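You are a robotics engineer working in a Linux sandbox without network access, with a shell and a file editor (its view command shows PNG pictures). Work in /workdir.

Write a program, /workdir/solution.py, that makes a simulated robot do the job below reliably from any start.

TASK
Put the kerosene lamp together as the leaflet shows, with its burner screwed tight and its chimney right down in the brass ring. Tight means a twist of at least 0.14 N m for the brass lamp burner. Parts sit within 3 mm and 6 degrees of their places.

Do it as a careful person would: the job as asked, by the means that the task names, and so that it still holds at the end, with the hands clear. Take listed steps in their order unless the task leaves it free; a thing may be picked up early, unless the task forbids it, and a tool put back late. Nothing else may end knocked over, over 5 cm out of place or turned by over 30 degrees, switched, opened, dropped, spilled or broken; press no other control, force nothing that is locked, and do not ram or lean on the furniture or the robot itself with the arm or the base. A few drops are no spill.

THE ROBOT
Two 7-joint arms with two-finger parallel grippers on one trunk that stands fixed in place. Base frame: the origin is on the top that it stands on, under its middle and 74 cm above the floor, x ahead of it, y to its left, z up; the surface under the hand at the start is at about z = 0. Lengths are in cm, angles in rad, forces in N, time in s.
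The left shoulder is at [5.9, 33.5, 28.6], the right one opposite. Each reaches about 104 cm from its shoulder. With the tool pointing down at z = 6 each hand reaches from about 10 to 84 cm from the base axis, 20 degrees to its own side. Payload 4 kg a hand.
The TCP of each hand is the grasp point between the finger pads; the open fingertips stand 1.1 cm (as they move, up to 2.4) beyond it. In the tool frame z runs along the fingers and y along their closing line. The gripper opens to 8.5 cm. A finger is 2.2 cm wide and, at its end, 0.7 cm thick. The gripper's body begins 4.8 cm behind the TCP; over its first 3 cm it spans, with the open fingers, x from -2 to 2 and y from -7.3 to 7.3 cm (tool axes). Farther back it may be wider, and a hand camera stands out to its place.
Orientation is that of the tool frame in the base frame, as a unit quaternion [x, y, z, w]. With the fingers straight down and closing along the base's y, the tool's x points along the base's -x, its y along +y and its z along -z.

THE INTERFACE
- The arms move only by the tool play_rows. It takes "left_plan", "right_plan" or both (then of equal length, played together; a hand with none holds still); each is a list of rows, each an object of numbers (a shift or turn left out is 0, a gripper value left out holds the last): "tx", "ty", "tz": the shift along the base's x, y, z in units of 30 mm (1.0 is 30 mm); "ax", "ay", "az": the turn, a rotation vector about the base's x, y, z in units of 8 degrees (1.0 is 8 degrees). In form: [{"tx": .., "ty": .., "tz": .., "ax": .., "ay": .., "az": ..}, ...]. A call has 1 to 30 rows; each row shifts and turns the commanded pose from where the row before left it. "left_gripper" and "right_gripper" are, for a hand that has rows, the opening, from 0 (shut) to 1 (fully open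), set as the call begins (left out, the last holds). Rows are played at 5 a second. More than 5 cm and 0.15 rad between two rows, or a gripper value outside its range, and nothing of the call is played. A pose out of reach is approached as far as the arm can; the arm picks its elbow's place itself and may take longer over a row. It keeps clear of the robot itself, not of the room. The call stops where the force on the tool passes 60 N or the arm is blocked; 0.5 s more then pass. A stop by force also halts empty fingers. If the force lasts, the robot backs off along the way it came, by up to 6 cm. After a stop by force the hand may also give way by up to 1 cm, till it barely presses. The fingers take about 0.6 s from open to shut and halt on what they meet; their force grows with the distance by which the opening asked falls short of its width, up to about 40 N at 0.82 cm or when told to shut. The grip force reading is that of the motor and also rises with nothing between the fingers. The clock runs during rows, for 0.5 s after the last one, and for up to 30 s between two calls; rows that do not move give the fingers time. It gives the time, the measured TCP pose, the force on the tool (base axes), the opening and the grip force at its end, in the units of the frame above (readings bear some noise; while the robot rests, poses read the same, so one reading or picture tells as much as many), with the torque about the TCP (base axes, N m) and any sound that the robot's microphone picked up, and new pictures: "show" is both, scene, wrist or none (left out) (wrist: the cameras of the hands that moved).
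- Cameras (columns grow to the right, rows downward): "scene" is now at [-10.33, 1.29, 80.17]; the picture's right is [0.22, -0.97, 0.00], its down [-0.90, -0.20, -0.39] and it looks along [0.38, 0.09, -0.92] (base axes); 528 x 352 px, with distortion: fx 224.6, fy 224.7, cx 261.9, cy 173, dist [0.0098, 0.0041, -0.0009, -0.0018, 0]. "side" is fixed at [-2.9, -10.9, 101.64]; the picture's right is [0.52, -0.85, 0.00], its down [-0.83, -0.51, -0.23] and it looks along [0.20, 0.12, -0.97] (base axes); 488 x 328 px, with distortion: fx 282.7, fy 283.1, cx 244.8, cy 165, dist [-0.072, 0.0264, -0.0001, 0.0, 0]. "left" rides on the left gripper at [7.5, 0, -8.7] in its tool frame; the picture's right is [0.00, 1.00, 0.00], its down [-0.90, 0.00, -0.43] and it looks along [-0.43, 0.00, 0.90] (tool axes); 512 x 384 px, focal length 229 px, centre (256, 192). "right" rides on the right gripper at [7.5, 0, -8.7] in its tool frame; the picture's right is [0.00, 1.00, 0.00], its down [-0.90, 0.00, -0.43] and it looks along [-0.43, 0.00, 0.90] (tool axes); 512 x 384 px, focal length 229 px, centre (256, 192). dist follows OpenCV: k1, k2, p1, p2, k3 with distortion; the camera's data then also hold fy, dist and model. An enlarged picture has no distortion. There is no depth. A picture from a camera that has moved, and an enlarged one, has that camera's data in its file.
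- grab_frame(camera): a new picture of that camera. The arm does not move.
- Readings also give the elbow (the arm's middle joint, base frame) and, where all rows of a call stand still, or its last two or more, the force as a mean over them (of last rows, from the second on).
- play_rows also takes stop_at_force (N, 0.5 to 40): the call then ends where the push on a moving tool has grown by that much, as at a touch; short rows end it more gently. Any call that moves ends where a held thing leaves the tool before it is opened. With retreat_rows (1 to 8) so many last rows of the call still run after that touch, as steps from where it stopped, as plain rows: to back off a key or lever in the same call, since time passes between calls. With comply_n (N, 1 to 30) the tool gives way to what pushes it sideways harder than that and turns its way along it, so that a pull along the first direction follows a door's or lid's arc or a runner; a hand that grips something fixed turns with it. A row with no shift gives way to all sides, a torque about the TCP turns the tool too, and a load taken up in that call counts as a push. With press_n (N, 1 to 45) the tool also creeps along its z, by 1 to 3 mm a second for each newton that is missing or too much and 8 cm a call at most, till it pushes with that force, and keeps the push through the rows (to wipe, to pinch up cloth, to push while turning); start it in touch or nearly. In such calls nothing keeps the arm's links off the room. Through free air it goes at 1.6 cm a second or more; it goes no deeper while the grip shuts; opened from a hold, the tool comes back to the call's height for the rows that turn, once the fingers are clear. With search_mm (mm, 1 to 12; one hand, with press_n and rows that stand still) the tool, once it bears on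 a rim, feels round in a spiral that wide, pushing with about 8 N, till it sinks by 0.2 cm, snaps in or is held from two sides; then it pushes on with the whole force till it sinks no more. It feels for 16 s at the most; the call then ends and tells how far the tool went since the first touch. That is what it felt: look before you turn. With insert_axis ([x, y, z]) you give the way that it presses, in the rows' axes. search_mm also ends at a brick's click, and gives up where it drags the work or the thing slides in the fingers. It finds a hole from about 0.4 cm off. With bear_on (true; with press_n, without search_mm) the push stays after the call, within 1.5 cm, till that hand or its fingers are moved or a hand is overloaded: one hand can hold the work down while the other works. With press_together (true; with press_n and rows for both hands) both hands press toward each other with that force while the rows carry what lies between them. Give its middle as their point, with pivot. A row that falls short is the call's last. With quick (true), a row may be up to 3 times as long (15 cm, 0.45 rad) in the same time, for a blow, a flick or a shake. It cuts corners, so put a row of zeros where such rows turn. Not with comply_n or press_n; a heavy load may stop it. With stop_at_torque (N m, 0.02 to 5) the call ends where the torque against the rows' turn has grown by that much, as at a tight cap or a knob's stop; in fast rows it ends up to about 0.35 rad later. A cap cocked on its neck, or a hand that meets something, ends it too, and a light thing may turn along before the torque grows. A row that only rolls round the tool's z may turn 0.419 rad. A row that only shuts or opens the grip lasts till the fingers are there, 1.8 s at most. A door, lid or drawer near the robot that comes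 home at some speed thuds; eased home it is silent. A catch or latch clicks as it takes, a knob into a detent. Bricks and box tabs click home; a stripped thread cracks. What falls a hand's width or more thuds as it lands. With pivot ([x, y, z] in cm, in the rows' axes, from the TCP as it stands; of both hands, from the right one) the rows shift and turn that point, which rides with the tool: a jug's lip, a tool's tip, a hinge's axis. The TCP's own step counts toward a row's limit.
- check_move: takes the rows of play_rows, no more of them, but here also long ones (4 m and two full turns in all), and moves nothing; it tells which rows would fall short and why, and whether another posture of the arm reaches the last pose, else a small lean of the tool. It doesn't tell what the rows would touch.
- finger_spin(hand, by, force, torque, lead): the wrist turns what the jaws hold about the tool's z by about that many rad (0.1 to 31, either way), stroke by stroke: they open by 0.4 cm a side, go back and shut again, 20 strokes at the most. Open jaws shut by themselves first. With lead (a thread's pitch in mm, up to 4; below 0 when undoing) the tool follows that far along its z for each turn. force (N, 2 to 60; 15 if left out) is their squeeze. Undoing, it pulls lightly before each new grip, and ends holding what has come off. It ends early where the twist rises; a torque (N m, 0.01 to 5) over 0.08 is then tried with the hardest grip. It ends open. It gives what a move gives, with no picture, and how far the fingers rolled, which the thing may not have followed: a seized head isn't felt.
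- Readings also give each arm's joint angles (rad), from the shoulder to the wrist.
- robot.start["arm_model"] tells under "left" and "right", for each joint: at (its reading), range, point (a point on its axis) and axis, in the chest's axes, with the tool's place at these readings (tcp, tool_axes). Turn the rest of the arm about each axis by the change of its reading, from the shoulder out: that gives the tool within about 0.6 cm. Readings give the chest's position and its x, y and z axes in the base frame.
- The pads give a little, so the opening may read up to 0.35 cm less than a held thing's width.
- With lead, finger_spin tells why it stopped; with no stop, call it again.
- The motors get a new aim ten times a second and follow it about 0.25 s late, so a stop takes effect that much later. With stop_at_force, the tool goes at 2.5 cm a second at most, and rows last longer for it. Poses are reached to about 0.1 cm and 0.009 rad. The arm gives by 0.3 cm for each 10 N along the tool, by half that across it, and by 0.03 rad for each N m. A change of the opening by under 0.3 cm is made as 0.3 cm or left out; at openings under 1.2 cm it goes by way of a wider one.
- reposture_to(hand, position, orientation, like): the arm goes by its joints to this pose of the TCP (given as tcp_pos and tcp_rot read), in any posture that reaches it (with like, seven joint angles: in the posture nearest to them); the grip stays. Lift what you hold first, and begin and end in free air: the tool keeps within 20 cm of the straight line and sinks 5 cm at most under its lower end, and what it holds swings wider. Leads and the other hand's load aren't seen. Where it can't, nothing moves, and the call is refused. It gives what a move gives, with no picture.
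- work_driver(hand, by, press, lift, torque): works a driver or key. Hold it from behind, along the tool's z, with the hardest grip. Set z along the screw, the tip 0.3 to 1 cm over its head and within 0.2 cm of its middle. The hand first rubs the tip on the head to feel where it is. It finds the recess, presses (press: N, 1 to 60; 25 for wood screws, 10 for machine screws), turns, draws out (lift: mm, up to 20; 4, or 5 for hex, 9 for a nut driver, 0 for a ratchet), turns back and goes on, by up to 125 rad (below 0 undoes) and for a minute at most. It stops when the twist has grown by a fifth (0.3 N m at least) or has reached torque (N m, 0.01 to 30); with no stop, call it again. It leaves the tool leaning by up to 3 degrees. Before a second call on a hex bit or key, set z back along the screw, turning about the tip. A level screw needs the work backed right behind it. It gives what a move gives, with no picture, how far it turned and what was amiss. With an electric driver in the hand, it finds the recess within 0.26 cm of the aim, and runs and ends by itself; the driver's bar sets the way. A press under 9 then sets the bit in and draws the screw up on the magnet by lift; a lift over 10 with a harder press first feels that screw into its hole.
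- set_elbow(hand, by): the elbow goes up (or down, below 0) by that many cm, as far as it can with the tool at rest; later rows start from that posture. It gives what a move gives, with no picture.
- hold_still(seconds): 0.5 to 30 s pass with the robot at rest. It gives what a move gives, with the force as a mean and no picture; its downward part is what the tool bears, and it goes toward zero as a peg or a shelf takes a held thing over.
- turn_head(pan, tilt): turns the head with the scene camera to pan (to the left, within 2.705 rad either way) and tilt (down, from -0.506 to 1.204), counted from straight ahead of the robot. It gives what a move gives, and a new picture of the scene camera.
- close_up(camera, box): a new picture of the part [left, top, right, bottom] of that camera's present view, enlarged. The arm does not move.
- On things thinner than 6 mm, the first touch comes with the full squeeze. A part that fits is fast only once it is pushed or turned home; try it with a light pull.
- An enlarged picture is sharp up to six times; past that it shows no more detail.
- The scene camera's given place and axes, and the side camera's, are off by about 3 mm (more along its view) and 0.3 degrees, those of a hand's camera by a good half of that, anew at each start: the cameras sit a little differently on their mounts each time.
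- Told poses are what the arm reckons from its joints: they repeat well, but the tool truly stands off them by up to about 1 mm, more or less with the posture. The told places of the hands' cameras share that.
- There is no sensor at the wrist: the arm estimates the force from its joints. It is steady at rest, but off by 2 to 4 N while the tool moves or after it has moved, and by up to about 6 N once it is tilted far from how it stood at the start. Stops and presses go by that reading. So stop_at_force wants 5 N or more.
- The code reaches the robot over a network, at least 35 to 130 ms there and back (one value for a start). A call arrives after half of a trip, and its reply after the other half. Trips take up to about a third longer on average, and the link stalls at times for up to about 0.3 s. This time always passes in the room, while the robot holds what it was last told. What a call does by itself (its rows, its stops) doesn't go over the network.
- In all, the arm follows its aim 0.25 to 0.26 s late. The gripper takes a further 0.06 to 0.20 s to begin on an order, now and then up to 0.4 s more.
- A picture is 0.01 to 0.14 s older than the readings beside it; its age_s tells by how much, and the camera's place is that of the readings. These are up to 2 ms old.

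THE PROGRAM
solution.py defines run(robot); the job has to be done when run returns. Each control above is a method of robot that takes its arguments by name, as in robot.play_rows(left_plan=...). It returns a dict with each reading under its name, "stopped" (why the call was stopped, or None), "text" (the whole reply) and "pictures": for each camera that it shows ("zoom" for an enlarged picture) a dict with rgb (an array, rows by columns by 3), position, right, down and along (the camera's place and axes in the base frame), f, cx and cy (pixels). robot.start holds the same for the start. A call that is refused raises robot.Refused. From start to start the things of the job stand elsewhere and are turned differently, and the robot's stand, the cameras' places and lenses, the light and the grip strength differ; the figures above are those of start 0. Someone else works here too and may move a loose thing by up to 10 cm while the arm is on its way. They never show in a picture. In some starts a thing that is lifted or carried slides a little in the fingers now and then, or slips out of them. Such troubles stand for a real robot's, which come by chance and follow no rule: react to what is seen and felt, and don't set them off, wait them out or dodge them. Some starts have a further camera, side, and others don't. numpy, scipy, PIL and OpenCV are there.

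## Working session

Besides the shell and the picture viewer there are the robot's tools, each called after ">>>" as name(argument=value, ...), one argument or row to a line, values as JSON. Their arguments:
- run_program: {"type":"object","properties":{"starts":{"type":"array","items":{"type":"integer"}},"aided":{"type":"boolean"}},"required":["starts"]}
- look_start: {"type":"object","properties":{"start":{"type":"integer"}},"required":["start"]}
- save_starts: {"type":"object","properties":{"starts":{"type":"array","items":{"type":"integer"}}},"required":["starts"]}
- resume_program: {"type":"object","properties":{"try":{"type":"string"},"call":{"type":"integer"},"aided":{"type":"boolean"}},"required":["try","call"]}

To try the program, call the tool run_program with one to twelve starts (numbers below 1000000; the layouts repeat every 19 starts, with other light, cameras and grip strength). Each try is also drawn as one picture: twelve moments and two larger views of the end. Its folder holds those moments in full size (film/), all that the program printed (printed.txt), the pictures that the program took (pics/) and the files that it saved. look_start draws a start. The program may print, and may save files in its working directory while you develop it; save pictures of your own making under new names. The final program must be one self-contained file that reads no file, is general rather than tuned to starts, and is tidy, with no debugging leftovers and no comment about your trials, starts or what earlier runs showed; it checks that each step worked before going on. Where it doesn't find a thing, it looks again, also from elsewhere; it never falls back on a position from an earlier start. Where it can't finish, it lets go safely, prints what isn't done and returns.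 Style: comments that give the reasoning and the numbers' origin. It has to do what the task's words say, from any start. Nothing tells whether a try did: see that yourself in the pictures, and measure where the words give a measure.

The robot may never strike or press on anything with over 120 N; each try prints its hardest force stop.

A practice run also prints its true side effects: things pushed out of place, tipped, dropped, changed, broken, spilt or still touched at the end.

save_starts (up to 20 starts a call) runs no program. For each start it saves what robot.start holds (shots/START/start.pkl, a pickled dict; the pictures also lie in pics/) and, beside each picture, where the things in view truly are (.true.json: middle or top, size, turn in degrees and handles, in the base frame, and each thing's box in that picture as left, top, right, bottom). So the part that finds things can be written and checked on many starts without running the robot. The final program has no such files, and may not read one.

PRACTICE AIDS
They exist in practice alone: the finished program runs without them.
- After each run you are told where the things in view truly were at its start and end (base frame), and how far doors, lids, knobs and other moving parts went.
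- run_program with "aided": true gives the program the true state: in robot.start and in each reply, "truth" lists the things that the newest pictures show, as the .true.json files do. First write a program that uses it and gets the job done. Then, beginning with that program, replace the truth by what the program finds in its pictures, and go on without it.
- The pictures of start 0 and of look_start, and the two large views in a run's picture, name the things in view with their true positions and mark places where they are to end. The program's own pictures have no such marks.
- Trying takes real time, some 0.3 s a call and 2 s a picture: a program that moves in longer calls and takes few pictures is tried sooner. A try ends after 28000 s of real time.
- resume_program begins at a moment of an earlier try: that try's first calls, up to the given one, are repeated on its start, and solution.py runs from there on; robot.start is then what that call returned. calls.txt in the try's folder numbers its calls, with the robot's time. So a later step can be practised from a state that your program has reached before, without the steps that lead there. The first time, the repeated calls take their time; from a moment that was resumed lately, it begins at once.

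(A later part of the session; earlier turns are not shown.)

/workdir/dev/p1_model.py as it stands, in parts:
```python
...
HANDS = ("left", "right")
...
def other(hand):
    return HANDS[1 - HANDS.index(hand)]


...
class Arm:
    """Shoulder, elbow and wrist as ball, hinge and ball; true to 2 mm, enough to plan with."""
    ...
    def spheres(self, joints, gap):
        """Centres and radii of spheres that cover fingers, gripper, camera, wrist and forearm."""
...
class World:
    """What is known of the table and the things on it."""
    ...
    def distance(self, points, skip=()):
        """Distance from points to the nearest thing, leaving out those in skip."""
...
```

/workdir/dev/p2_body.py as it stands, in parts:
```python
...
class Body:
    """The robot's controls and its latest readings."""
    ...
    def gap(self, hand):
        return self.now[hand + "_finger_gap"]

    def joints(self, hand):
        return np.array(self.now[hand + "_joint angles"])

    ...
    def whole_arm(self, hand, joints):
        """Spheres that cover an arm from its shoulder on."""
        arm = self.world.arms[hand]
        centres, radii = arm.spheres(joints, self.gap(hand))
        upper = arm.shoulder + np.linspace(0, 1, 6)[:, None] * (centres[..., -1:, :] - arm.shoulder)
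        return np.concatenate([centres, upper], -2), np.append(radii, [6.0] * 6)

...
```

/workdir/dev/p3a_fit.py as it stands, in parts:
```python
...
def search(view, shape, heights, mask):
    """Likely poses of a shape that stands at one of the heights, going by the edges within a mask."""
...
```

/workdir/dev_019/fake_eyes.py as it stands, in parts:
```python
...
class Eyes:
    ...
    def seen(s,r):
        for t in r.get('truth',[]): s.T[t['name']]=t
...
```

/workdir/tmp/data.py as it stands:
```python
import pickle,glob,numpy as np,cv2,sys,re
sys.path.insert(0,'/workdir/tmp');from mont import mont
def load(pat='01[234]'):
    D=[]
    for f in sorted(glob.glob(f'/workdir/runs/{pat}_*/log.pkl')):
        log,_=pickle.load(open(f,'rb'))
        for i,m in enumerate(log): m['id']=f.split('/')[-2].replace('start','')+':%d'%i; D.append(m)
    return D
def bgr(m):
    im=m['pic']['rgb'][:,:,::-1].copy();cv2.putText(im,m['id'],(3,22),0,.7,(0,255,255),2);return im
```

View /workdir/tmp/a.png

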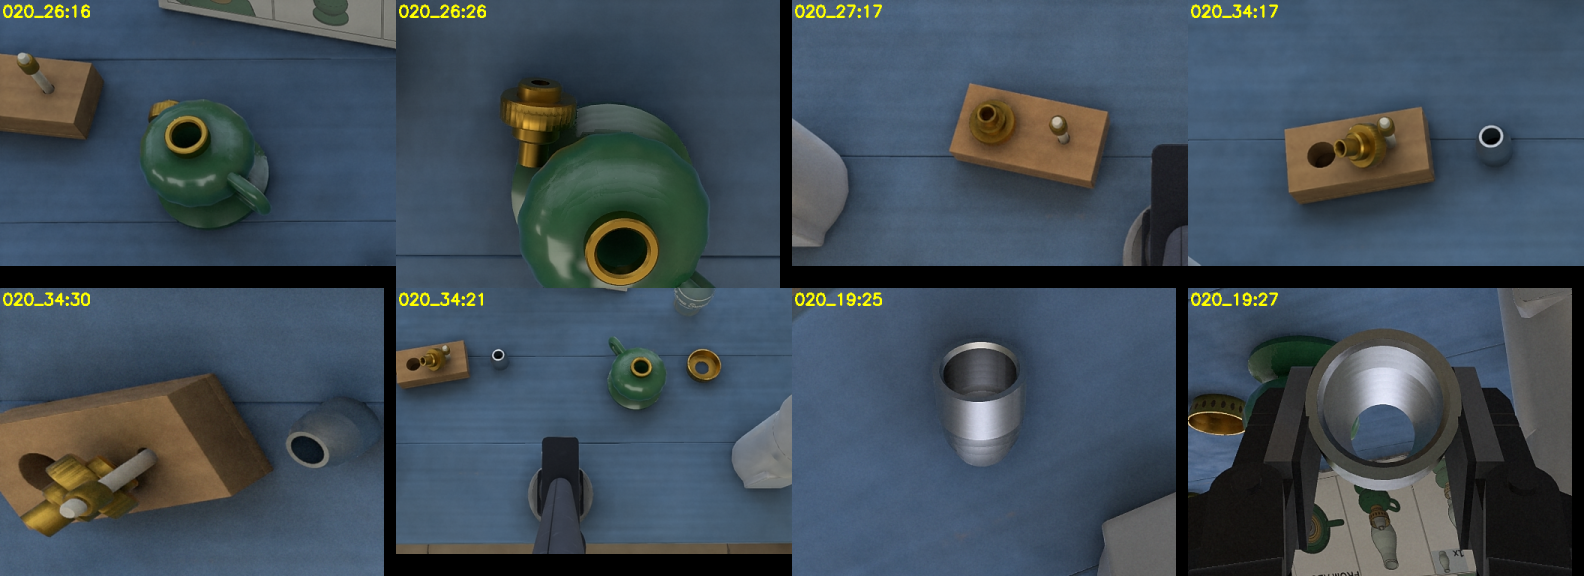

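```bash
cd /workdir/tmp; cat > q.py <<'EOF'
from e2 import *
import re
s=pickle.load(open('/workdir/shots/0/start.pkl','rb'));w=World({h:Arm(s,h) for h in HANDS});b=Body.__new__(Body);b.world=w
rows=[];seen=set()
for f in sorted(glob.glob('/workdir/runs/0[12]*/log.pkl')):
    calls=pickle.load(open(f,'rb'))[1];mn=99
    for i,(c,a,r) in enumerate(calls):
        if 'left_joint angles' not in r or c!='play_rows': continue
        b.now=r;h='left' if 'left_plan' in a else 'right'
        cs,rs=b.whole_arm(h,b.joints(h));co,ro=b.whole_arm(other(h),b.joints(other(h)))
        D=np.linalg.norm(cs[:,None]-co,axis=-1)-rs[:,None]-ro;k=np.unravel_index(D.argmin(),D.shape);mn=min(mn,D.min())
        m=re.search(r'out of reach.*',r.get('text',''))
        if m and (f,m.group(0)[-60:-30]) not in seen:
            seen.add((f,m.group(0)[-60:-30]));cs2,rs2=w.arms[h].spheres(b.joints(h),b.gap(h))
            print(f[14:25],i+1,h,r[h+'_tcp_pos'],b.joints(h),'arms %.1f'%D.min(),k,'self %.1f'%(w.distance(cs2)-rs2).min(),m.group(0)[52:150])
    rows.append(mn)
print(np.sort(rows)[:30])
EOF
python q.py | cut -c1-260 | tail -30
```

```text
014_start1/ 1 left [54.21, -0.31, 41.16] [0.6  0.82 0.   0.26 0.   2.06 2.54] arms 41.1 (np.int64(6), np.int64(9)) self 27.7 5 (row 5: joint 6 at its end (1 is at the shoulder); short by 0.9 cm and 0.0 rad)
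015_start24 2 left [54.18, -3.71, 38.89] [ 0.65  0.89  0.05  0.2  -0.04  2.05  2.5 ] arms 33.6 (np.int64(22), np.int64(25)) self 27.8 5 (row 5: joint 6 at its end (1 is at the shoulder); short by 2.1 cm and 0.0 rad)
015_start27 2 left [54.14, -3.42, 39.12] [ 0.64  0.89 -0.01  0.19  0.01  2.06  2.49] arms 33.2 (np.int64(22), np.int64(26)) self 27.8 4 (row 4: joint 6 at its end (1 is at the shoulder); short by 1.8 cm and 0.0 rad)
018_start19 155 right [5.51, 24.85, 18.52] [ 1.26  0.69 -0.85  1.86  1.53  0.96  1.22] arms 3.6 (np.int64(11), np.int64(27)) self -1.0 1 (row 1: the arm would meet the robot's body; short by 1.4 cm and 0.0 rad)
018_start19 156 right [5.49, 24.84, 19.23] [ 1.25  0.67 -0.86  1.85  1.51  0.96  1.24] arms 3.2 (np.int64(11), np.int64(27)) self -1.1 1 (row 1: the arm would meet the other arm; short by 0.4 cm and 0.0 rad)
018_start21 91 left [26.0, -23.4, 29.33] [ 1.24  1.01  0.02  0.28 -0.    2.05  0.09] arms 0.9 (np.int64(21), np.int64(23)) self 8.9 4 (row 4: joint 6 at its end (1 is at the shoulder); short by 0.2 cm and 0.105 rad)
018_start21 94 left [26.01, -23.33, 29.64] [1.24 1.01 0.02 0.27 0.   2.06 0.09] arms 0.5 (np.int64(21), np.int64(23)) self 8.9 1 (row 1: joint 6 at its end (1 is at the shoulder); short by 1.3 cm and 0.0 rad)
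018_start23 62 right [24.85, 34.21, 18.77] [ 1.29  1.26 -0.18  0.06  0.17  1.84 -0.25] arms 2.3 (np.int64(21), np.int64(9)) self 6.9 3 (row 3: joint 4 at its end (1 is at the shoulder); short by 0.5 cm and 0.07 rad)
018_start23 63 right [24.87, 34.02, 19.82] [ 1.29  1.26 -0.18  0.02  0.17  1.88 -0.24] arms 2.8 (np.int64(21), np.int64(9)) self 6.8 2 (row 2: joint 4 at its end (1 is at the shoulder); short by 2.5 cm and 0.0 rad)
018_start26 112 left [5.8, -17.13, 17.77] [ 1.23  0.85 -0.42  1.12  0.02  1.52 -0.77] arms -1.9 (np.int64(21), np.int64(29)) self 0.7 2 (row 2: the arm would meet the other arm; short by 1.5 cm and 0.0 rad)
018_start28 141 right [24.84, 30.91, 18.72] [ 1.41  0.83 -0.11  1.07  0.54  1.14 -1.42] arms -3.0 (np.int64(21), np.int64(29)) self 1.3 2 (row 2: the arm would meet the other arm; short by 0.6 cm and 0.0 rad)
018_start32 34 right [28.17, 29.26, 23.08] [ 1.23  1.23 -1.15  0.04  1.14  1.99  0.05] arms 5.8 (np.int64(21), np.int64(13)) self 8.7 4 (row 4: joint 4 at its end (1 is at the shoulder); short by 1.8 cm and 0.0 rad)
018_start32 35 right [28.1, 29.21, 25.14] [ 1.23  1.2  -1.    0.02  1.01  2.    0.06] arms 6.6 (np.int64(21), np.int64(17)) self 8.8 3 (row 3: joint 4, 6 at its end (1 is at the shoulder); short by 0.9 cm and 0.017 rad)
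018_start32 97 left [1.26, -22.35, 17.73] [ 1.77  0.68  0.21  1.31 -0.15  1.15 -2.6 ] arms 0.3 (np.int64(13), np.int64(27)) self 0.1 3 (row 3: the arm would meet the other arm; short by 1.6 cm and 0.0 rad)
018_start34 31 left [23.18, 14.23, 18.56] [ 0.12 -0.18 -0.44  2.53 -0.52  0.5   0.91] arms 38.4 (np.int64(15), np.int64(28)) self 8.4 7 (row 7: joint 4 at its end (1 is at the shoulder); short by 0.5 cm and 0.052 rad)
018_start34 74 right [23.49, 23.7, 23.2] [1.38 1.11 0.21 0.3  0.01 2.04 0.58] arms 3.5 (np.int64(21), np.int64(17)) self 5.1 2 (row 2: joint 6 at its end (1 is at the shoulder); short by 1.3 cm and 0.0 rad)
018_start34 87 left [20.11, -24.6, 17.69] [ 1.26  1.22 -0.53  0.28  0.46  2.04 -0.11] arms 2.7 (np.int64(22), np.int64(29)) self 2.5 6 (row 6: joint 6 at its end (1 is at the shoulder); short by 0.4 cm and 0.07 rad)
020_start19 60 right [5.19, 22.53, 17.79] [ 1.16  0.78 -0.9   1.44  0.8   1.16  1.87] arms 0.8 (np.int64(13), np.int64(27)) self 0.9 2 (row 2: the arm would meet the other arm; short by 1.0 cm and 0.035 rad)
020_start19 61 right [5.16, 22.53, 18.02] [ 1.16  0.78 -0.9   1.44  0.8   1.17  1.87] arms 0.7 (np.int64(13), np.int64(27)) self 0.9 1 (row 1: the arm would meet the other arm; short by 1.1 cm and 0.0 rad)
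[-3.23 -2.53 -0.55  0.34  0.54  0.66  0.74  1.02  1.06  1.34  1.38  1.74  1.97  2.13  2.54  2.6   2.69  2.78  2.86  2.92  2.99  3.01  3.16  3.18  3.27  3.39  3.39  3.46  3.5   3.5 ]
```

```bash
cd /workdir; ls; ls dev tmp | head -80; wc -l dev/*.py
```

```text
dev
dev_015
dev_016
dev_019
pics
runs
shots
solution.py
start0
tmp
dev:
base.py
cfg.py
collect.py
drops.py
e1.py
e2.py
e3.py
e4.py
e5.py
e6.py
fake_eyes.py
hooks.py
mk.sh
old
p1_model.py
p2_body.py
p3a_fit.py
p3b_eyes.py
p3b_search.py
p4_job.py
profiles.py
s0.py
t.py

tmp:
a.png
b.png
calib.py
calls.py
data.py
e1.py
e2.py
fall.py
far.py
hue.py
mont.py
o0
o1
offlie.py
offplan.py
ov.py
q.py
rel.py
show.py
sil.py
sil2.py
sil2_0.pkl
sil2_1.pkl
sil3.py
t_room.py
t_search.py
th.py
top.py
v1.py
vis.py
w1.py
    95 dev/base.py
     1 dev/cfg.py
    43 dev/collect.py
    51 dev/drops.py
    24 dev/e1.py
    24 dev/e2.py
    23 dev/e3.py
    19 dev/e4.py
    19 dev/e5.py
    18 dev/e6.py
    74 dev/fake_eyes.py
    73 dev/hooks.py
   362 dev/p1_model.py
   217 dev/p2_body.py
   281 dev/p3a_fit.py
   278 dev/p3b_eyes.py
    57 dev/p3b_search.py
   459 dev/p4_job.py
     6 dev/profiles.py
     2 dev/s0.py
    12 dev/t.py
  2138 total
```

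```bash
cd /workdir; cat dev/p1_model.py dev/p2_body.py
```

```text
"""Put the kerosene lamp together: burner, wick, ring, dome and chimney, in the leaflet's order.

Lengths are in cm, angles in rad, forces in N, and places in the robot's base frame.
"""
from contextlib import suppress
from copy import copy
from dataclasses import dataclass, replace
from itertools import product

import cv2
import numpy as np
from scipy import ndimage
from scipy.spatial.transform import Rotation, Slerp

UP = np.array([0.0, 0.0, 1.0])
HANDS = ("left", "right")
YAWS = np.linspace(-np.pi, np.pi, 24, endpoint=False)


class Trouble(Exception):
    """A step did not work; the message says what was seen or felt."""


def other(hand):
    return HANDS[1 - HANDS.index(hand)]


def unit(v):
    return v / np.maximum(np.linalg.norm(v, axis=-1, keepdims=True), 1e-9)


def turn(axis, angle):
    """Rotation matrices about one axis, for one angle or an array of them."""
    angle = np.asarray(angle, float)
    vectors = angle.reshape(-1, 1) * np.asarray(axis, float)
    return Rotation.from_rotvec(vectors).as_matrix().reshape(angle.shape + (3, 3))


def turn_between(a, b):
    """The rotation vector that takes orientation a to b."""
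    return Rotation.from_matrix(b @ a.T).as_rotvec()


def righting(axis):
    """The shortest rotation that makes this axis upright."""
    normal = np.cross(axis, UP)
    return turn(unit(normal), np.arctan2(np.linalg.norm(normal), axis[2]))


def tool_axes(yaw, lean=0.0):
    """Fingers down, the camera looking along the heading yaw, the fingers leant that way.

    The lean is about the closing line, so the pads stay upright and hold a round part squarely.
    """
    return turn(UP, yaw) @ turn([0, -1, 0], lean) @ np.diag([-1.0, 1.0, -1.0])


def heading(axes):
    """The yaw of a tool, read from its closing line."""
    return np.arctan2(-axes[0, 1], axes[1, 1])


def slant(axes, axis=UP):
    """The lean that the tool has when this axis of a part is upright."""
    return np.arctan2(-axes[..., 0] @ axis, -axes[..., 2] @ axis)


def wrap(angle):
    return (angle + np.pi) % (2 * np.pi) - np.pi


def fingertip(gap):
    """How far the fingertips stand beyond the TCP: 1.1 cm open, 2.4 cm shut, on a 5.7 cm link."""
    return np.sqrt(5.715 ** 2 - (gap / 2 - 0.6) ** 2) - 3.283


# ---------------------------------------------------------------- the parts

@dataclass
class Grip:
    width: float             # that the jaws read on the part
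    opening: float           # of the jaws on their way down
    tips: float              # height of the fingertips over the part's foot
    skew: float = 0.0        # the tool's heading from the axis of a part that lies


@dataclass(eq=False)
class Part:
    """A turned part. Its sizes are measured in enlarged pictures and with the jaws."""
    name: str
    profile: list            # corners of its section: radius, height, 1 where an edge shows
    hues: tuple = ("pale",)  # the colours that it shows
    tilts: tuple = (0.0, np.pi)  # at which it lies still: on the faces of its hull that bear its weight
    rest: float = 0.0        # height of its foot where it stands at first
    seat: float = 0.0        # height of its foot on the lamp
    catch: float = 0.0       # this far over its seat it is already captive, and may be let go
    floor: float = 7.0       # on the lamp the fingertips have to stay above this
    grip: Grip = None
    spare: Grip = None       # only to take it elsewhere, if it lies too near to something for the other
    max_slant: float = 0.55  # of the tool to its axis, when it is set on the lamp
    leans: tuple = (-1.2, 0.68)  # past these the wrist, or the camera, would touch the table beside it

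    def __post_init__(self):
        self.profile = np.array(self.profile, float)
        self.radius, self.height = self.profile[:, :2].max(0)


BASE = Part("base", [
    (0, 0, 0), (4.6, 0, 0), (4.6, 0.5, 0), (2.5, 1.5, 0), (4.8, 4.5, 0), (4.2, 5.9, 0), (1.68, 7.0, 0),
    (1.7, 8.07, 1), (1.6, 8.2, 1), (1.3, 8.2, 1), (1.15, 8.04, 1), (1.12, 7.0, 0), (0, 7.0, 0)])
BURNER = Part("burner", [
    (0.45, 0, 1), (1.08, 0, 1), (1.08, 0.7, 1), (1.86, 0.75, 1), (1.8, 1.9, 1), (1.2, 1.9, 1), (1.2, 2.64, 1),
    (1.05, 2.8, 1), (0.75, 2.8, 1), (0.75, 4.1, 1), (0.59, 4.1, 1), (0.44, 3.9, 1)],
    hues=("brass",), tilts=(0.0, 0.76, 2.02, np.pi), rest=2.3, seat=8.15, catch=0.25,
    grip=Grip(3.75, 6.0, 0.9), spare=Grip(4.3, 6.4, 1.0, np.pi / 2))
WICK = Part("wick", [
    (0, 0, 0), (0.4, 0.24, 1), (0.4, 5.8, 0), (0.67, 5.8, 1), (0.67, 6.9, 0), (0.6, 7.0, 1), (0.4, 7.0, 1),
    (0.4, 7.5, 0), (0.31, 7.6, 1), (0, 7.6, 0)],
    hues=("pale", "brass"), tilts=(1.52,), rest=0.6, seat=5.8, catch=3.5, floor=11.6,
    grip=Grip(1.35, 3.6, 5.3), spare=Grip(0.9, 2.6, 1.2), max_slant=0.9)
RING = Part("ring", [
    (1.28, 0, 1), (2.76, 0, 1), (2.89, 1.9, 1), (2.73, 1.9, 1), (2.55, 1.5, 0), (2.55, 0.3, 0), (1.24, 0.28, 1)],
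    hues=("brass",), seat=9.4, catch=0.85, grip=Grip(5.7, 8.0, 0.3), max_slant=0.5)
# The dome is held on its straight skirt, and let go before the fingers get into the ring.
DOME = Part("dome", [
    (1.25, 0.12, 1), (1.37, 0, 1), (1.6, 0, 1), (1.6, 1.5, 1), (1.45, 2.4, 0), (1.05, 3.2, 1), (0.82, 3.2, 1),
    (1.2, 2.3, 0), (1.25, 1.5, 0)],
    tilts=(0.0, 1.73, np.pi), seat=9.7, catch=1.9, floor=11.3,
    grip=Grip(3.15, 5.4, 0.65), spare=Grip(3.3, 5.4, 0.65, np.pi / 2), max_slant=0.2)
CHIMNEY = Part("chimney", [
    (2.5, 0, 0), (2.5, 1.7, 0), (3.42, 4.7, 0), (3.47, 6.0, 0), (3.34, 7.02, 1), (3.23, 7.13, 1), (2.33, 10.0, 0),
    (1.9, 12.0, 0), (1.95, 13.58, 0), (2.0, 13.58, 1), (2.0, 14.0, 1), (1.69, 14.0, 1), (1.5, 0, 0)],
    tilts=(0.0, 1.76, np.pi), seat=9.7, catch=0.8,
    grip=Grip(3.85, 6.6, 11.7), spare=Grip(5.1, 7.6, 0.0), max_slant=0.5, leans=(-1.5, 1.2))
ORDER = (BURNER, WICK, RING, DOME, CHIMNEY)

BURNER_HOME = 7.5            # the burner's foot when its knurl bears on the neck
HOLDER = (6.0, 3.0, 3.0)     # half length, half width and height of the block for burner and wick
HOLES = 6.0                  # between the two holes in it
HANDLE = (8.2, 6.6)          # the base's handle may point any way: its reach from the axis, and its height
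LEAFLET = (21.0, 19.3, 26.5)  # half width, depth and height of the board on its stand
LEAFLET_LEAN = np.radians(30)
CARRY = 15.5                 # clears the tallest loose thing, wherever someone may put it
BITE = 0.9                   # how far the fingertips reach past the middle of a grip


@dataclass
class Pose:
    """The middle of a part's foot, its axis, and the share of its edges that a picture bore out."""
    foot: np.ndarray
    axis: np.ndarray
    score: float = 0.0

    def at(self, height):
        return self.foot + self.axis * height

    def top(self, part):
        """Height of the part's highest point."""
        r, z, _ = part.profile.T
        return self.foot[2] + (z * self.axis[2] + r * np.linalg.norm(self.axis[:2])).max()

    def bottom(self, part):
        return -Pose(-self.foot, -self.axis).top(part)

    def tilt(self):
        return np.arccos(np.clip(self.axis[2], -1, 1))


def lowest_corner(axes):
    """From the middle of a fingertip to its lowest corner; it is 2.2 cm wide, less the rounding."""
    return -0.9 * np.sign(np.round(axes[..., 2:, 0], 2)) * axes[..., 0]


def tip_drop(axes, gap):
    """How far the fingers reach below the TCP."""
    return -(fingertip(gap) * axes[..., 2] + lowest_corner(axes))[..., 2]


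def grip_pose(grip, pose, axes, floor):
    """The TCP that puts the pads on the part's grip band, drawn back as far as the floor demands."""
    band, along = pose.at(grip.tips + BITE), axes[..., 2]
    corner = BITE * along + lowest_corner(axes)
    lack = np.maximum(floor + 0.2 - (band + corner)[..., 2:], 0)
    return band + corner * lack / corner[..., 2:] + along * (BITE - fingertip(grip.width))


# ---------------------------------------------------------------- the arms

FINGERS = 6                  # so many of an arm's spheres are fingers, which may come down to the table
MAX_ROLL = 2.75              # 0.3 short of the wrist's stop, as the elbow may be off its top


class Arm:
    """Shoulder, elbow and wrist as ball, hinge and ball; true to 2 mm, enough to plan with."""

    def __init__(self, start, hand):
        model = start["arm_model"][hand]
        points, axes = np.array(model["point"]), unit(np.array(model["axis"]))
        tcp = np.array(model["tcp"])
        for i in range(6, -1, -1):  # undo each joint's reading: the arm then points straight up
            back = turn(axes[i], -model["at"][i])
            points[i + 1:] = (points[i + 1:] - points[i]) @ back.T + points[i]
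            axes[i + 1:] = axes[i + 1:] @ back.T
            tcp = back @ (tcp - points[i]) + points[i]
        self.sign = np.sign(axes[range(7), [2, 1, 2, 1, 2, 1, 2]])
        self.shoulder = np.append(points[0, :2], points[1, 2]) + start["chest position"]
        self.links = np.diff([points[1, 2], points[3, 2], points[5, 2], tcp[2]])
        self.limits = np.array(model["range"])
        self.side = np.sign(self.shoulder[1])

    def forward(self, joints):
        """Elbow, wrist, TCP and tool axes for joint angles."""
        angles = joints * self.sign
        axes, place, places = np.eye(3), self.shoulder, []
        for i in range(7):
            axes = axes @ turn([0, i % 2, 1 - i % 2], angles[..., i])
            if i % 2:
                place = place + axes[..., 2] * self.links[i // 2]
                places.append(place)
        return (*places, axes @ np.diag([-1.0, -1.0, 1.0]))

    def posture(self, tcp, axes):
        """Joint angles with the elbow on top, and their least room to a limit (below 0: no reach)."""
        upper, fore, hand = self.links
        reach = tcp - hand * axes[..., 2] - self.shoulder
        span = np.linalg.norm(reach, axis=-1)
        elbow = np.arccos(np.clip((span ** 2 - upper ** 2 - fore ** 2) / (2 * upper * fore), -1, 1))
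        swing = np.arctan2(reach[..., 1], reach[..., 0])
        lift = np.arccos(reach[..., 2] / span) - np.arctan2(fore * np.sin(elbow), upper + fore * np.cos(elbow))
        forearm = turn(UP, swing) @ turn([0, 1, 0], lift + elbow)
        rest = np.swapaxes(forearm, -1, -2) @ axes @ np.diag([-1.0, -1.0, 1.0])
        twist = np.arctan2(rest[..., 1, 2], rest[..., 0, 2])
        bend = np.arccos(np.clip(rest[..., 2, 2], -1, 1))
        roll = np.arctan2(rest[..., 2, 1], -rest[..., 2, 0])
        joints = np.stack([swing, lift, 0 * lift, elbow, twist, bend, roll], -1) * self.sign
        room = np.minimum(joints - self.limits[:, 0], self.limits[:, 1] - joints)
        # Keep off a stretched elbow and a straight or folded-over wrist, where small moves need
        # wide swings. The roll's own limit is left to the caller.
        return joints, np.min([room[..., :6].min(-1), elbow - 0.4, bend - 0.15, 1.5 - np.abs(twist)], axis=0)

    def spheres(self, joints, gap):
        """Centres and radii of spheres that cover fingers, gripper, camera, wrist and forearm."""
        elbow, wrist, tcp, axes = self.forward(joints)
        tip, y = fingertip(gap), gap / 2
        pairs = [(0, y + 0.5, tip - 0.9, 1.15), (0, y + 0.8, tip - 2.4, 1.3), (0, y + 1.3, tip - 4.3, 1.6),
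                 (0, min(y + 2.4, 5.3), -4.3, 2.1), (0, 5.1, -6.8, 2.5), (0, 2.0, -7.3, 2.9),
                 (0, 2.6, -10.5, 3.6), (7.7, 1.0, -10.0, 2.9)]
        local = np.array([(x, s * y, z, r) for x, y, z, r in pairs for s in (-1, 1)]
                         + [(5.0, 0, -13.0, 3.0)] + [(0, 0, z, 5.0) for z in (-14.5, -19, -23.5, -28)])
        on_hand = tcp[..., None, :] + local[:, :3] @ np.swapaxes(axes, -1, -2)
        on_arm = wrist[..., None, :] + np.linspace(0, 1, 6)[:, None] * (elbow - wrist)[..., None, :]
        return np.concatenate([on_hand, on_arm], -2), np.append(local[:, 3], [6.0] * 6)


# ---------------------------------------------------------------- room to move

def outside(*beyond):
    """The distance to a body, from the distances beyond its faces; below 0 inside it."""
    return np.linalg.norm(np.maximum(beyond, 0), axis=0) + np.minimum(np.max(beyond, axis=0), 0)


def seen_from(points, place):
    """The coordinates of points in the frame of a thing with this x, y and heading."""
    return np.moveaxis((points - [place[0], place[1], 0]) @ turn(UP, place[2]), -1, 0)


def to_cylinder(points, place, radius, top):
    return outside(np.linalg.norm(points[..., :2] - place[:2], axis=-1) - radius, points[..., 2] - top)


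def to_rod(points, a, b, radius):
    a, line = np.asarray(a, float), np.subtract(b, a)
    share = np.clip((points - a) @ line / (line @ line), 0, 1)
    return np.linalg.norm(points - a - share[..., None] * line, axis=-1) - radius


def to_part(points, part, pose):
    height = (points - pose.foot) @ pose.axis
    beside = np.linalg.norm(np.cross(points - pose.foot, pose.axis), axis=-1)
    return outside(beside - part.radius, np.abs(height - part.height / 2) - part.height / 2)


def to_holder(points, holder):
    along, across, z = seen_from(points, holder)
    return outside(np.abs(along) - HOLDER[0], np.abs(across) - HOLDER[1], z - HOLDER[2])


def to_leaflet(points, leaflet):
    """Distance to the wedge under the board; leaflet is its lower edge's middle and heading."""
    half, depth, height = LEAFLET
    back, across, z = seen_from(points, leaflet)
    face = z * np.sin(LEAFLET_LEAN) - back * np.cos(LEAFLET_LEAN)
    return outside(np.max([face, z - height, back - depth, -back], axis=0), np.abs(across) - half)


class World:
    """What is known of the table and the things on it."""

    def __init__(self, arms):
        self.arms = arms
        self.table = None        # outline of the top
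        self.leaflet = None      # x, y and heading
        self.holder = None       # likewise
        self.pose = {}           # of the base, and of each part that is loose
        self.lost = {}           # where those that are missing were last; they may still be there
        self.fitted = {}         # the parts on the lamp, in order, with the heights of their feet

    def stack(self):
        """The lamp as it now stands: pairs of a part and the height of its foot."""
        return [(BASE, 0.0), *self.fitted.items()]

    def lose(self, part):
        if part in self.pose:
            self.lost[part] = self.pose.pop(part)

    def lamp_top(self):
        return max(z + part.height for part, z in self.stack())

    def over_table(self, place):
        """How far a place lies inside the table's edge."""
        return cv2.pointPolygonTest(self.table, (float(place[0]), float(place[1])), True)

    def support(self, part):
        """What a loose part rests on, and the height that the fingertips have to stay above."""
        middle = self.pose[part].at(part.height / 2)
        if middle[2] > BASE.height and np.linalg.norm((middle - self.pose[BASE].foot)[:2]) < BASE.radius:
            return BASE, part.floor
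        if middle[2] > HOLDER[2] and self.holder is not None and to_holder(middle * [1, 1, 0], self.holder) < 0:
            return HOLDER, HOLDER[2]
        return None, 0.0

    def distance(self, points, skip=()):
        """Distance from points to the nearest thing, leaving out those in skip."""
        # The head's stand: a foot with a bracket, and a pole that leans back to the head.
        near = [to_cylinder(points, np.array([-1.0, 0.0]), 6.5, 10.0),
                to_rod(points, (-3, 0, 8), (-12, 0, 72), 3.5), to_rod(points, (-14, 0, 80), (-12, 0, 80), 10.0)]
        near += [to_cylinder(points, arm.shoulder, 5.8, arm.shoulder[2] + 6) for arm in self.arms.values()]
        poses = {part: pose for part, pose in {**self.lost, **self.pose}.items() if part not in skip}
        near += [to_part(points, part, pose) for part, pose in poses.items()]
        if self.leaflet is not None:
            near.append(to_leaflet(points, self.leaflet))
        if self.holder is not None and HOLDER not in skip:
            near.append(to_holder(points, self.holder))
        if BASE in poses:
            sizes = [(part.radius, z + part.height) for part, z in self.fitted.items()] + [HANDLE]
            near += [to_cylinder(points, poses[BASE].foot, *size) for size in sizes if size not in skip]
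        return np.min(near, axis=0)

    def clearance(self, hand, joints, gap, skip=()):
        centres, radii = self.arms[hand].spheres(joints, gap)
        # The other arm can be swung aside, all but its upper arm, which stays about upright.
        column = to_cylinder(centres, self.arms[other(hand)].shoulder, 6.5, 75.0)
        free = np.minimum(self.distance(centres, skip), column) - radii
        return np.minimum(free.min(-1), 2 * (centres[..., 2] - radii)[..., FINGERS:].min(-1))

    def rate(self, hand, tcp, axes, gap, skip=(), least=0.2):
        """A cost for tool poses: low with room all round and at the joints, infinite if barred."""
        joints, room = self.arms[hand].posture(tcp, axes)
        room = np.minimum(room, MAX_ROLL - np.abs(joints[..., 6]))
        free = self.clearance(hand, joints, gap, skip)
        cost = np.clip(1 - room / 0.3, 0, 1) ** 2 + 3 * np.clip(1 - free / 4.0, 0, 2) ** 2
        return np.where((room > 0.03) & (free > least), cost, np.inf)


# ---------------------------------------------------------------- moving

STILL = (np.zeros(3), np.zeros(3))


def eased(leg):
    """Poses along leg(s), s from 0 to 1, that start and end gently and keep to the rows' limits."""
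    tcp, axes = leg(np.linspace(0, 1, 21))
    shift = np.linalg.norm(np.diff(tcp, axis=0), axis=1).max() * 20
    angle = Rotation.from_matrix(axes[1:] @ np.swapaxes(axes[:-1], 1, 2)).magnitude().max() * 20
    if shift < 0.01 and angle < 0.001:
        return []
    # Mid-way the easing runs at 1.5 times its mean pace; a row may be 5 cm and 0.15 rad at most.
    s = np.linspace(0, 1, int(np.ceil(1.5 * max(shift / 4.2, angle / 0.135))) + 2)[1:]
    return list(zip(*leg(s * s * (3 - 2 * s))))


def straight(tcp, axes, new_tcp, new_axes):
    """A leg along a straight line, with the shortest turn."""
    turning = Slerp([0, 1], Rotation.from_matrix([axes, new_axes]))
    return lambda s: (tcp + np.outer(s, new_tcp - tcp), turning(s).as_matrix())


class Body:
    """The robot's controls and its latest readings."""

    def __init__(self, robot, world):
        self.robot, self.world = robot, world
        self.now = dict(robot.start)

    def call(self, control, **arguments):
        try:
            reply = getattr(self.robot, control)(**arguments)
        except self.robot.Refused as refusal:
            raise Trouble(f"{control} was refused: {refusal}") from refusal
        self.now.update(reply)
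        return reply

    def pose(self, hand):
        return np.array(self.now[hand + "_tcp_pos"]), Rotation.from_quat(self.now[hand + "_tcp_rot"]).as_matrix()

    def gap(self, hand):
        return self.now[hand + "_finger_gap"]

    def joints(self, hand):
        return np.array(self.now[hand + "_joint angles"])

    def play(self, hand, steps, opening=None, **options):
        """Play steps of (shift, rotation vector); returns why they were stopped, or None."""
        if opening is not None:
            options[hand + "_gripper"] = float(opening / 8.5)
        rows = [dict(zip(("tx", "ty", "tz", "ax", "ay", "az"), map(float, [*shift / 3, *spin / np.radians(8)])))
                for shift, spin in steps]
        for first in range(0, len(rows), 30):
            stopped = self.call("play_rows", **{hand + "_plan": rows[first:first + 30]}, **options)["stopped"]
            if stopped:
                return stopped
        return None

    def follow(self, hand, poses, **options):
        """Go through the poses from where the tool is read to be, which also takes up its sag."""
        poses = [self.pose(hand)] + poses
        return self.play(hand, [(b[0] - a[0], turn_between(a[1], b[1])) for a, b in zip(poses, poses[1:])], **options)

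    def run(self, hand, legs, opening=None):
        """Follow legs through free air, and make sure of arriving."""
        poses = [pose for leg in legs for pose in eased(leg)]
        if not poses:
            return
        stopped = self.follow(hand, poses, opening=opening)
        tcp, axes = self.pose(hand)
        short = np.linalg.norm(poses[-1][0] - tcp) + 10 * np.linalg.norm(turn_between(axes, poses[-1][1]))
        if stopped or short > 1.5:
            raise Trouble(f"the {hand} hand stopped on its way: {stopped or 'out of reach'}")

    def move(self, hand, *places, axes=None):
        """Go in straight lines through these places."""
        poses = [self.pose(hand)]
        poses += [(place, poses[0][1] if axes is None else axes) for place in places]
        self.run(hand, [straight(*a, *b) for a, b in zip(poses, poses[1:])])

    def rise(self, hand, height):
        """Go straight up as far as the arm reaches, and draw it in for the rest of the height."""
        arm, (tcp, axes) = self.world.arms[hand], self.pose(hand)
        if tcp[2] > height - 0.2:
            return
        above = np.linspace(tcp, np.append(tcp[:2], height), 30)
        inward = above[-1] + np.outer(np.arange(20), unit((arm.shoulder - tcp) * [1, 1, 0]))
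        room = arm.posture(above, axes)[1]
        enough = min(room[0], 0.02)
        self.move(hand, above[np.cumprod(room >= enough).sum() - 1],
                  inward[np.minimum(arm.posture(inward, axes)[1], enough).argmax()])

    def feel(self, hand, shift, pace=0.3):
        """Shift the tool by pace cm a row until it touches something; tells whether it did."""
        count = int(np.ceil(np.linalg.norm(shift) / pace))
        # The force reading is off by up to 4 N in motion, so 7 N is the least that is sure.
        stopped = self.play(hand, [(shift / count, np.zeros(3))] * count, stop_at_force=7)
        if stopped and "left the tool" in stopped:
            raise Trouble(stopped)
        return bool(stopped)

    def roll(self, hand, angle):
        """Turn an upright tool on the spot; such rows may be 0.42 rad each."""
        count = int(abs(angle) / 0.35) + 1
        if abs(angle) > 0.01 and (stopped := self.play(hand, [(np.zeros(3), UP * angle / count)] * count)):
            raise Trouble(f"the {hand} hand can't turn: {stopped}")

    def jaws(self, hand, opening):
        """Set the opening in cm, and wait for the fingers."""
        self.play(hand, [STILL], opening)

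    def arc(self, hand, tcp, axes, new_tcp, new_axes, bulge):
        """A leg round the shoulder that turns the way the wrist's stop allows."""
        arm = self.world.arms[hand]
        out = np.array([tcp, new_tcp])[:, :2] - arm.shoulder[:2]
        radius, bearing = np.linalg.norm(out, axis=1), np.arctan2(out[:, 1], out[:, 0])
        swing = bearing[1] - bearing[0]
        roll = (arm.posture(new_tcp, new_axes)[0][6] - self.joints(hand)[6]) * arm.sign[6]
        yaw = heading(axes), heading(new_axes)
        spin = swing - roll + wrap(yaw[1] - yaw[0] - swing + roll)
        leaning = Slerp([0, 1], Rotation.from_matrix([turn(UP, -yaw[0]) @ axes, turn(UP, -yaw[1]) @ new_axes]))

        def leg(s):
            r = np.interp(s, [0, 1], radius) + bulge * np.sin(np.pi * s)
            way = bearing[0] + s * swing
            places = np.c_[arm.shoulder[0] + r * np.cos(way), arm.shoulder[1] + r * np.sin(way),
                           np.interp(s, [0, 1], [tcp[2], new_tcp[2]])]
            return places, turn(UP, yaw[0] + s * spin) @ leaning(s).as_matrix()
        return leg

    def whole_arm(self, hand, joints):
        """Spheres that cover an arm from its shoulder on."""
        arm = self.world.arms[hand]
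        centres, radii = arm.spheres(joints, self.gap(hand))
        upper = arm.shoulder + np.linspace(0, 1, 6)[:, None] * (centres[..., -1:, :] - arm.shoulder)
        return np.concatenate([centres, upper], -2), np.append(radii, [6.0] * 6)

    def between_arms(self, hand, joints, other_joints):
        """The least distance between this arm, in any of these postures, and the other one."""
        centres, radii = self.whole_arm(hand, joints)
        others, other_radii = self.whole_arm(other(hand), other_joints)
        apart = np.linalg.norm(centres[..., None, :] - others, axis=-1) - radii[:, None] - other_radii
        return apart.min()

    def route(self, hand, tcp, axes, load=None):
        """The lowest and most direct legs to a pose that leave room for the arm and its load."""
        arm, (start, start_axes) = self.world.arms[hand], self.pose(hand)
        found = []
        for height, bulge in [(h, b) for h in (0, 26, 34, 42, 48) for b in (0, 7, -7, 14, -14)]:
            first, last = [np.append(p[:2], max(p[2], height)) for p in (start, tcp)]
            legs = (straight(start, start_axes, first, start_axes),
                    self.arc(hand, first, start_axes, last, axes, bulge), straight(last, axes, tcp, axes))
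            places, turns = map(np.concatenate, zip(*[way(np.linspace(0, 1, n)) for way, n in zip(legs, (6, 30, 6))]))
            joints, room = arm.posture(places, turns)
            free = self.world.clearance(hand, joints, self.gap(hand))
            if load:
                spine = load.pose(places, turns).at(np.linspace(0, load.part.height, 5)[:, None, None])
                free = np.minimum(free, self.world.distance(spine).min(0) - load.part.radius + 2.0)
            # Neither end can be changed, so they set what is asked of the way between them.
            ends = min(4.0, free[0], free[-1])
            lack = ends - free.min() + 50 * (min(0.03, room[0]) - min(0.03, room.min()))
            barred = free.min() < min(ends, 0) - 0.5
            found.append((barred, max(lack, 0.3) + 0.01 * (height + 1.5 * abs(bulge)), legs, joints))
            if found[-1][1] <= 0.3:
                break
        barred, _, legs, joints = min(found, key=lambda way: way[:2])
        if barred:
            raise Trouble(f"the {hand} hand has no free way")
        return legs, joints

    def travel(self, hand, tcp, axes, load=None, opening=None, ask_room=True):
        """Go to a pose over the things, with the other arm out of the way."""
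        legs, joints = self.route(hand, tcp, axes, load)
        if ask_room:
            self.make_room(hand, joints)
        self.run(hand, legs, opening)

    def parking(self, hand, bearing, radius=31.0):
        """A pose well over the leaflet, with the wrist at mid-roll and the camera on the outside."""
        place = self.world.arms[hand].shoulder + radius * np.array([np.cos(bearing), np.sin(bearing), 0])
        return np.append(place[:2], 42.0), tool_axes(bearing + np.pi)

    def park_choices(self, hand):
        """Parking poses that are safe, each with its joint angles."""
        for bearing in np.arange(-1.6, 1.61, 0.2):
            for radius in (27.0, 35.0, 45.0):
                pose = self.parking(hand, bearing, radius)
                joints = self.world.arms[hand].posture(*pose)[0]
                # Past the table's edge there may be a wall; the camera stands out by 10.6 cm.
                if self.world.over_table(pose[0]) > 8 and self.world.clearance(hand, joints, 8.5) > 3:
                    yield pose, joints

    def park(self, hand, bearing=0.0):
        """Take an empty hand up, as nearly as may be at this bearing from its shoulder."""
        swing = bearing * self.world.arms[hand].sign[0]
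        pose, joints = min(self.park_choices(hand), key=lambda choice: abs(choice[1][0] - swing) + abs(choice[1][1]))
        self.travel(hand, *pose)
        # The arm drifts from the planned posture as it works. Here the upper arm stands upright,
        # so it turns back on the spot.
        if abs(self.joints(hand)[2]) > 0.4:
            with suppress(Trouble):  # if it is refused, the drifted posture will do
                self.call("reposture_to", hand=hand, position=pose[0].tolist(), like=joints.tolist(),
                          orientation=Rotation.from_matrix(pose[1]).as_quat().tolist())

    def make_room(self, hand, joints):
        """Swing the other arm aside if this one would come near it in any of these postures."""
        idle = other(hand)
        present = self.between_arms(hand, joints, self.joints(idle))
        if present > 6:
            return
        choices = [(self.between_arms(hand, joints, parked), parked, pose) for pose, parked in self.park_choices(idle)]
        apart, _, pose = max(choices, key=lambda choice: min(choice[0], 14.0) - abs(choice[1][0]))
        if apart > present + 1:
            self.travel(idle, *pose, ask_room=False)
```

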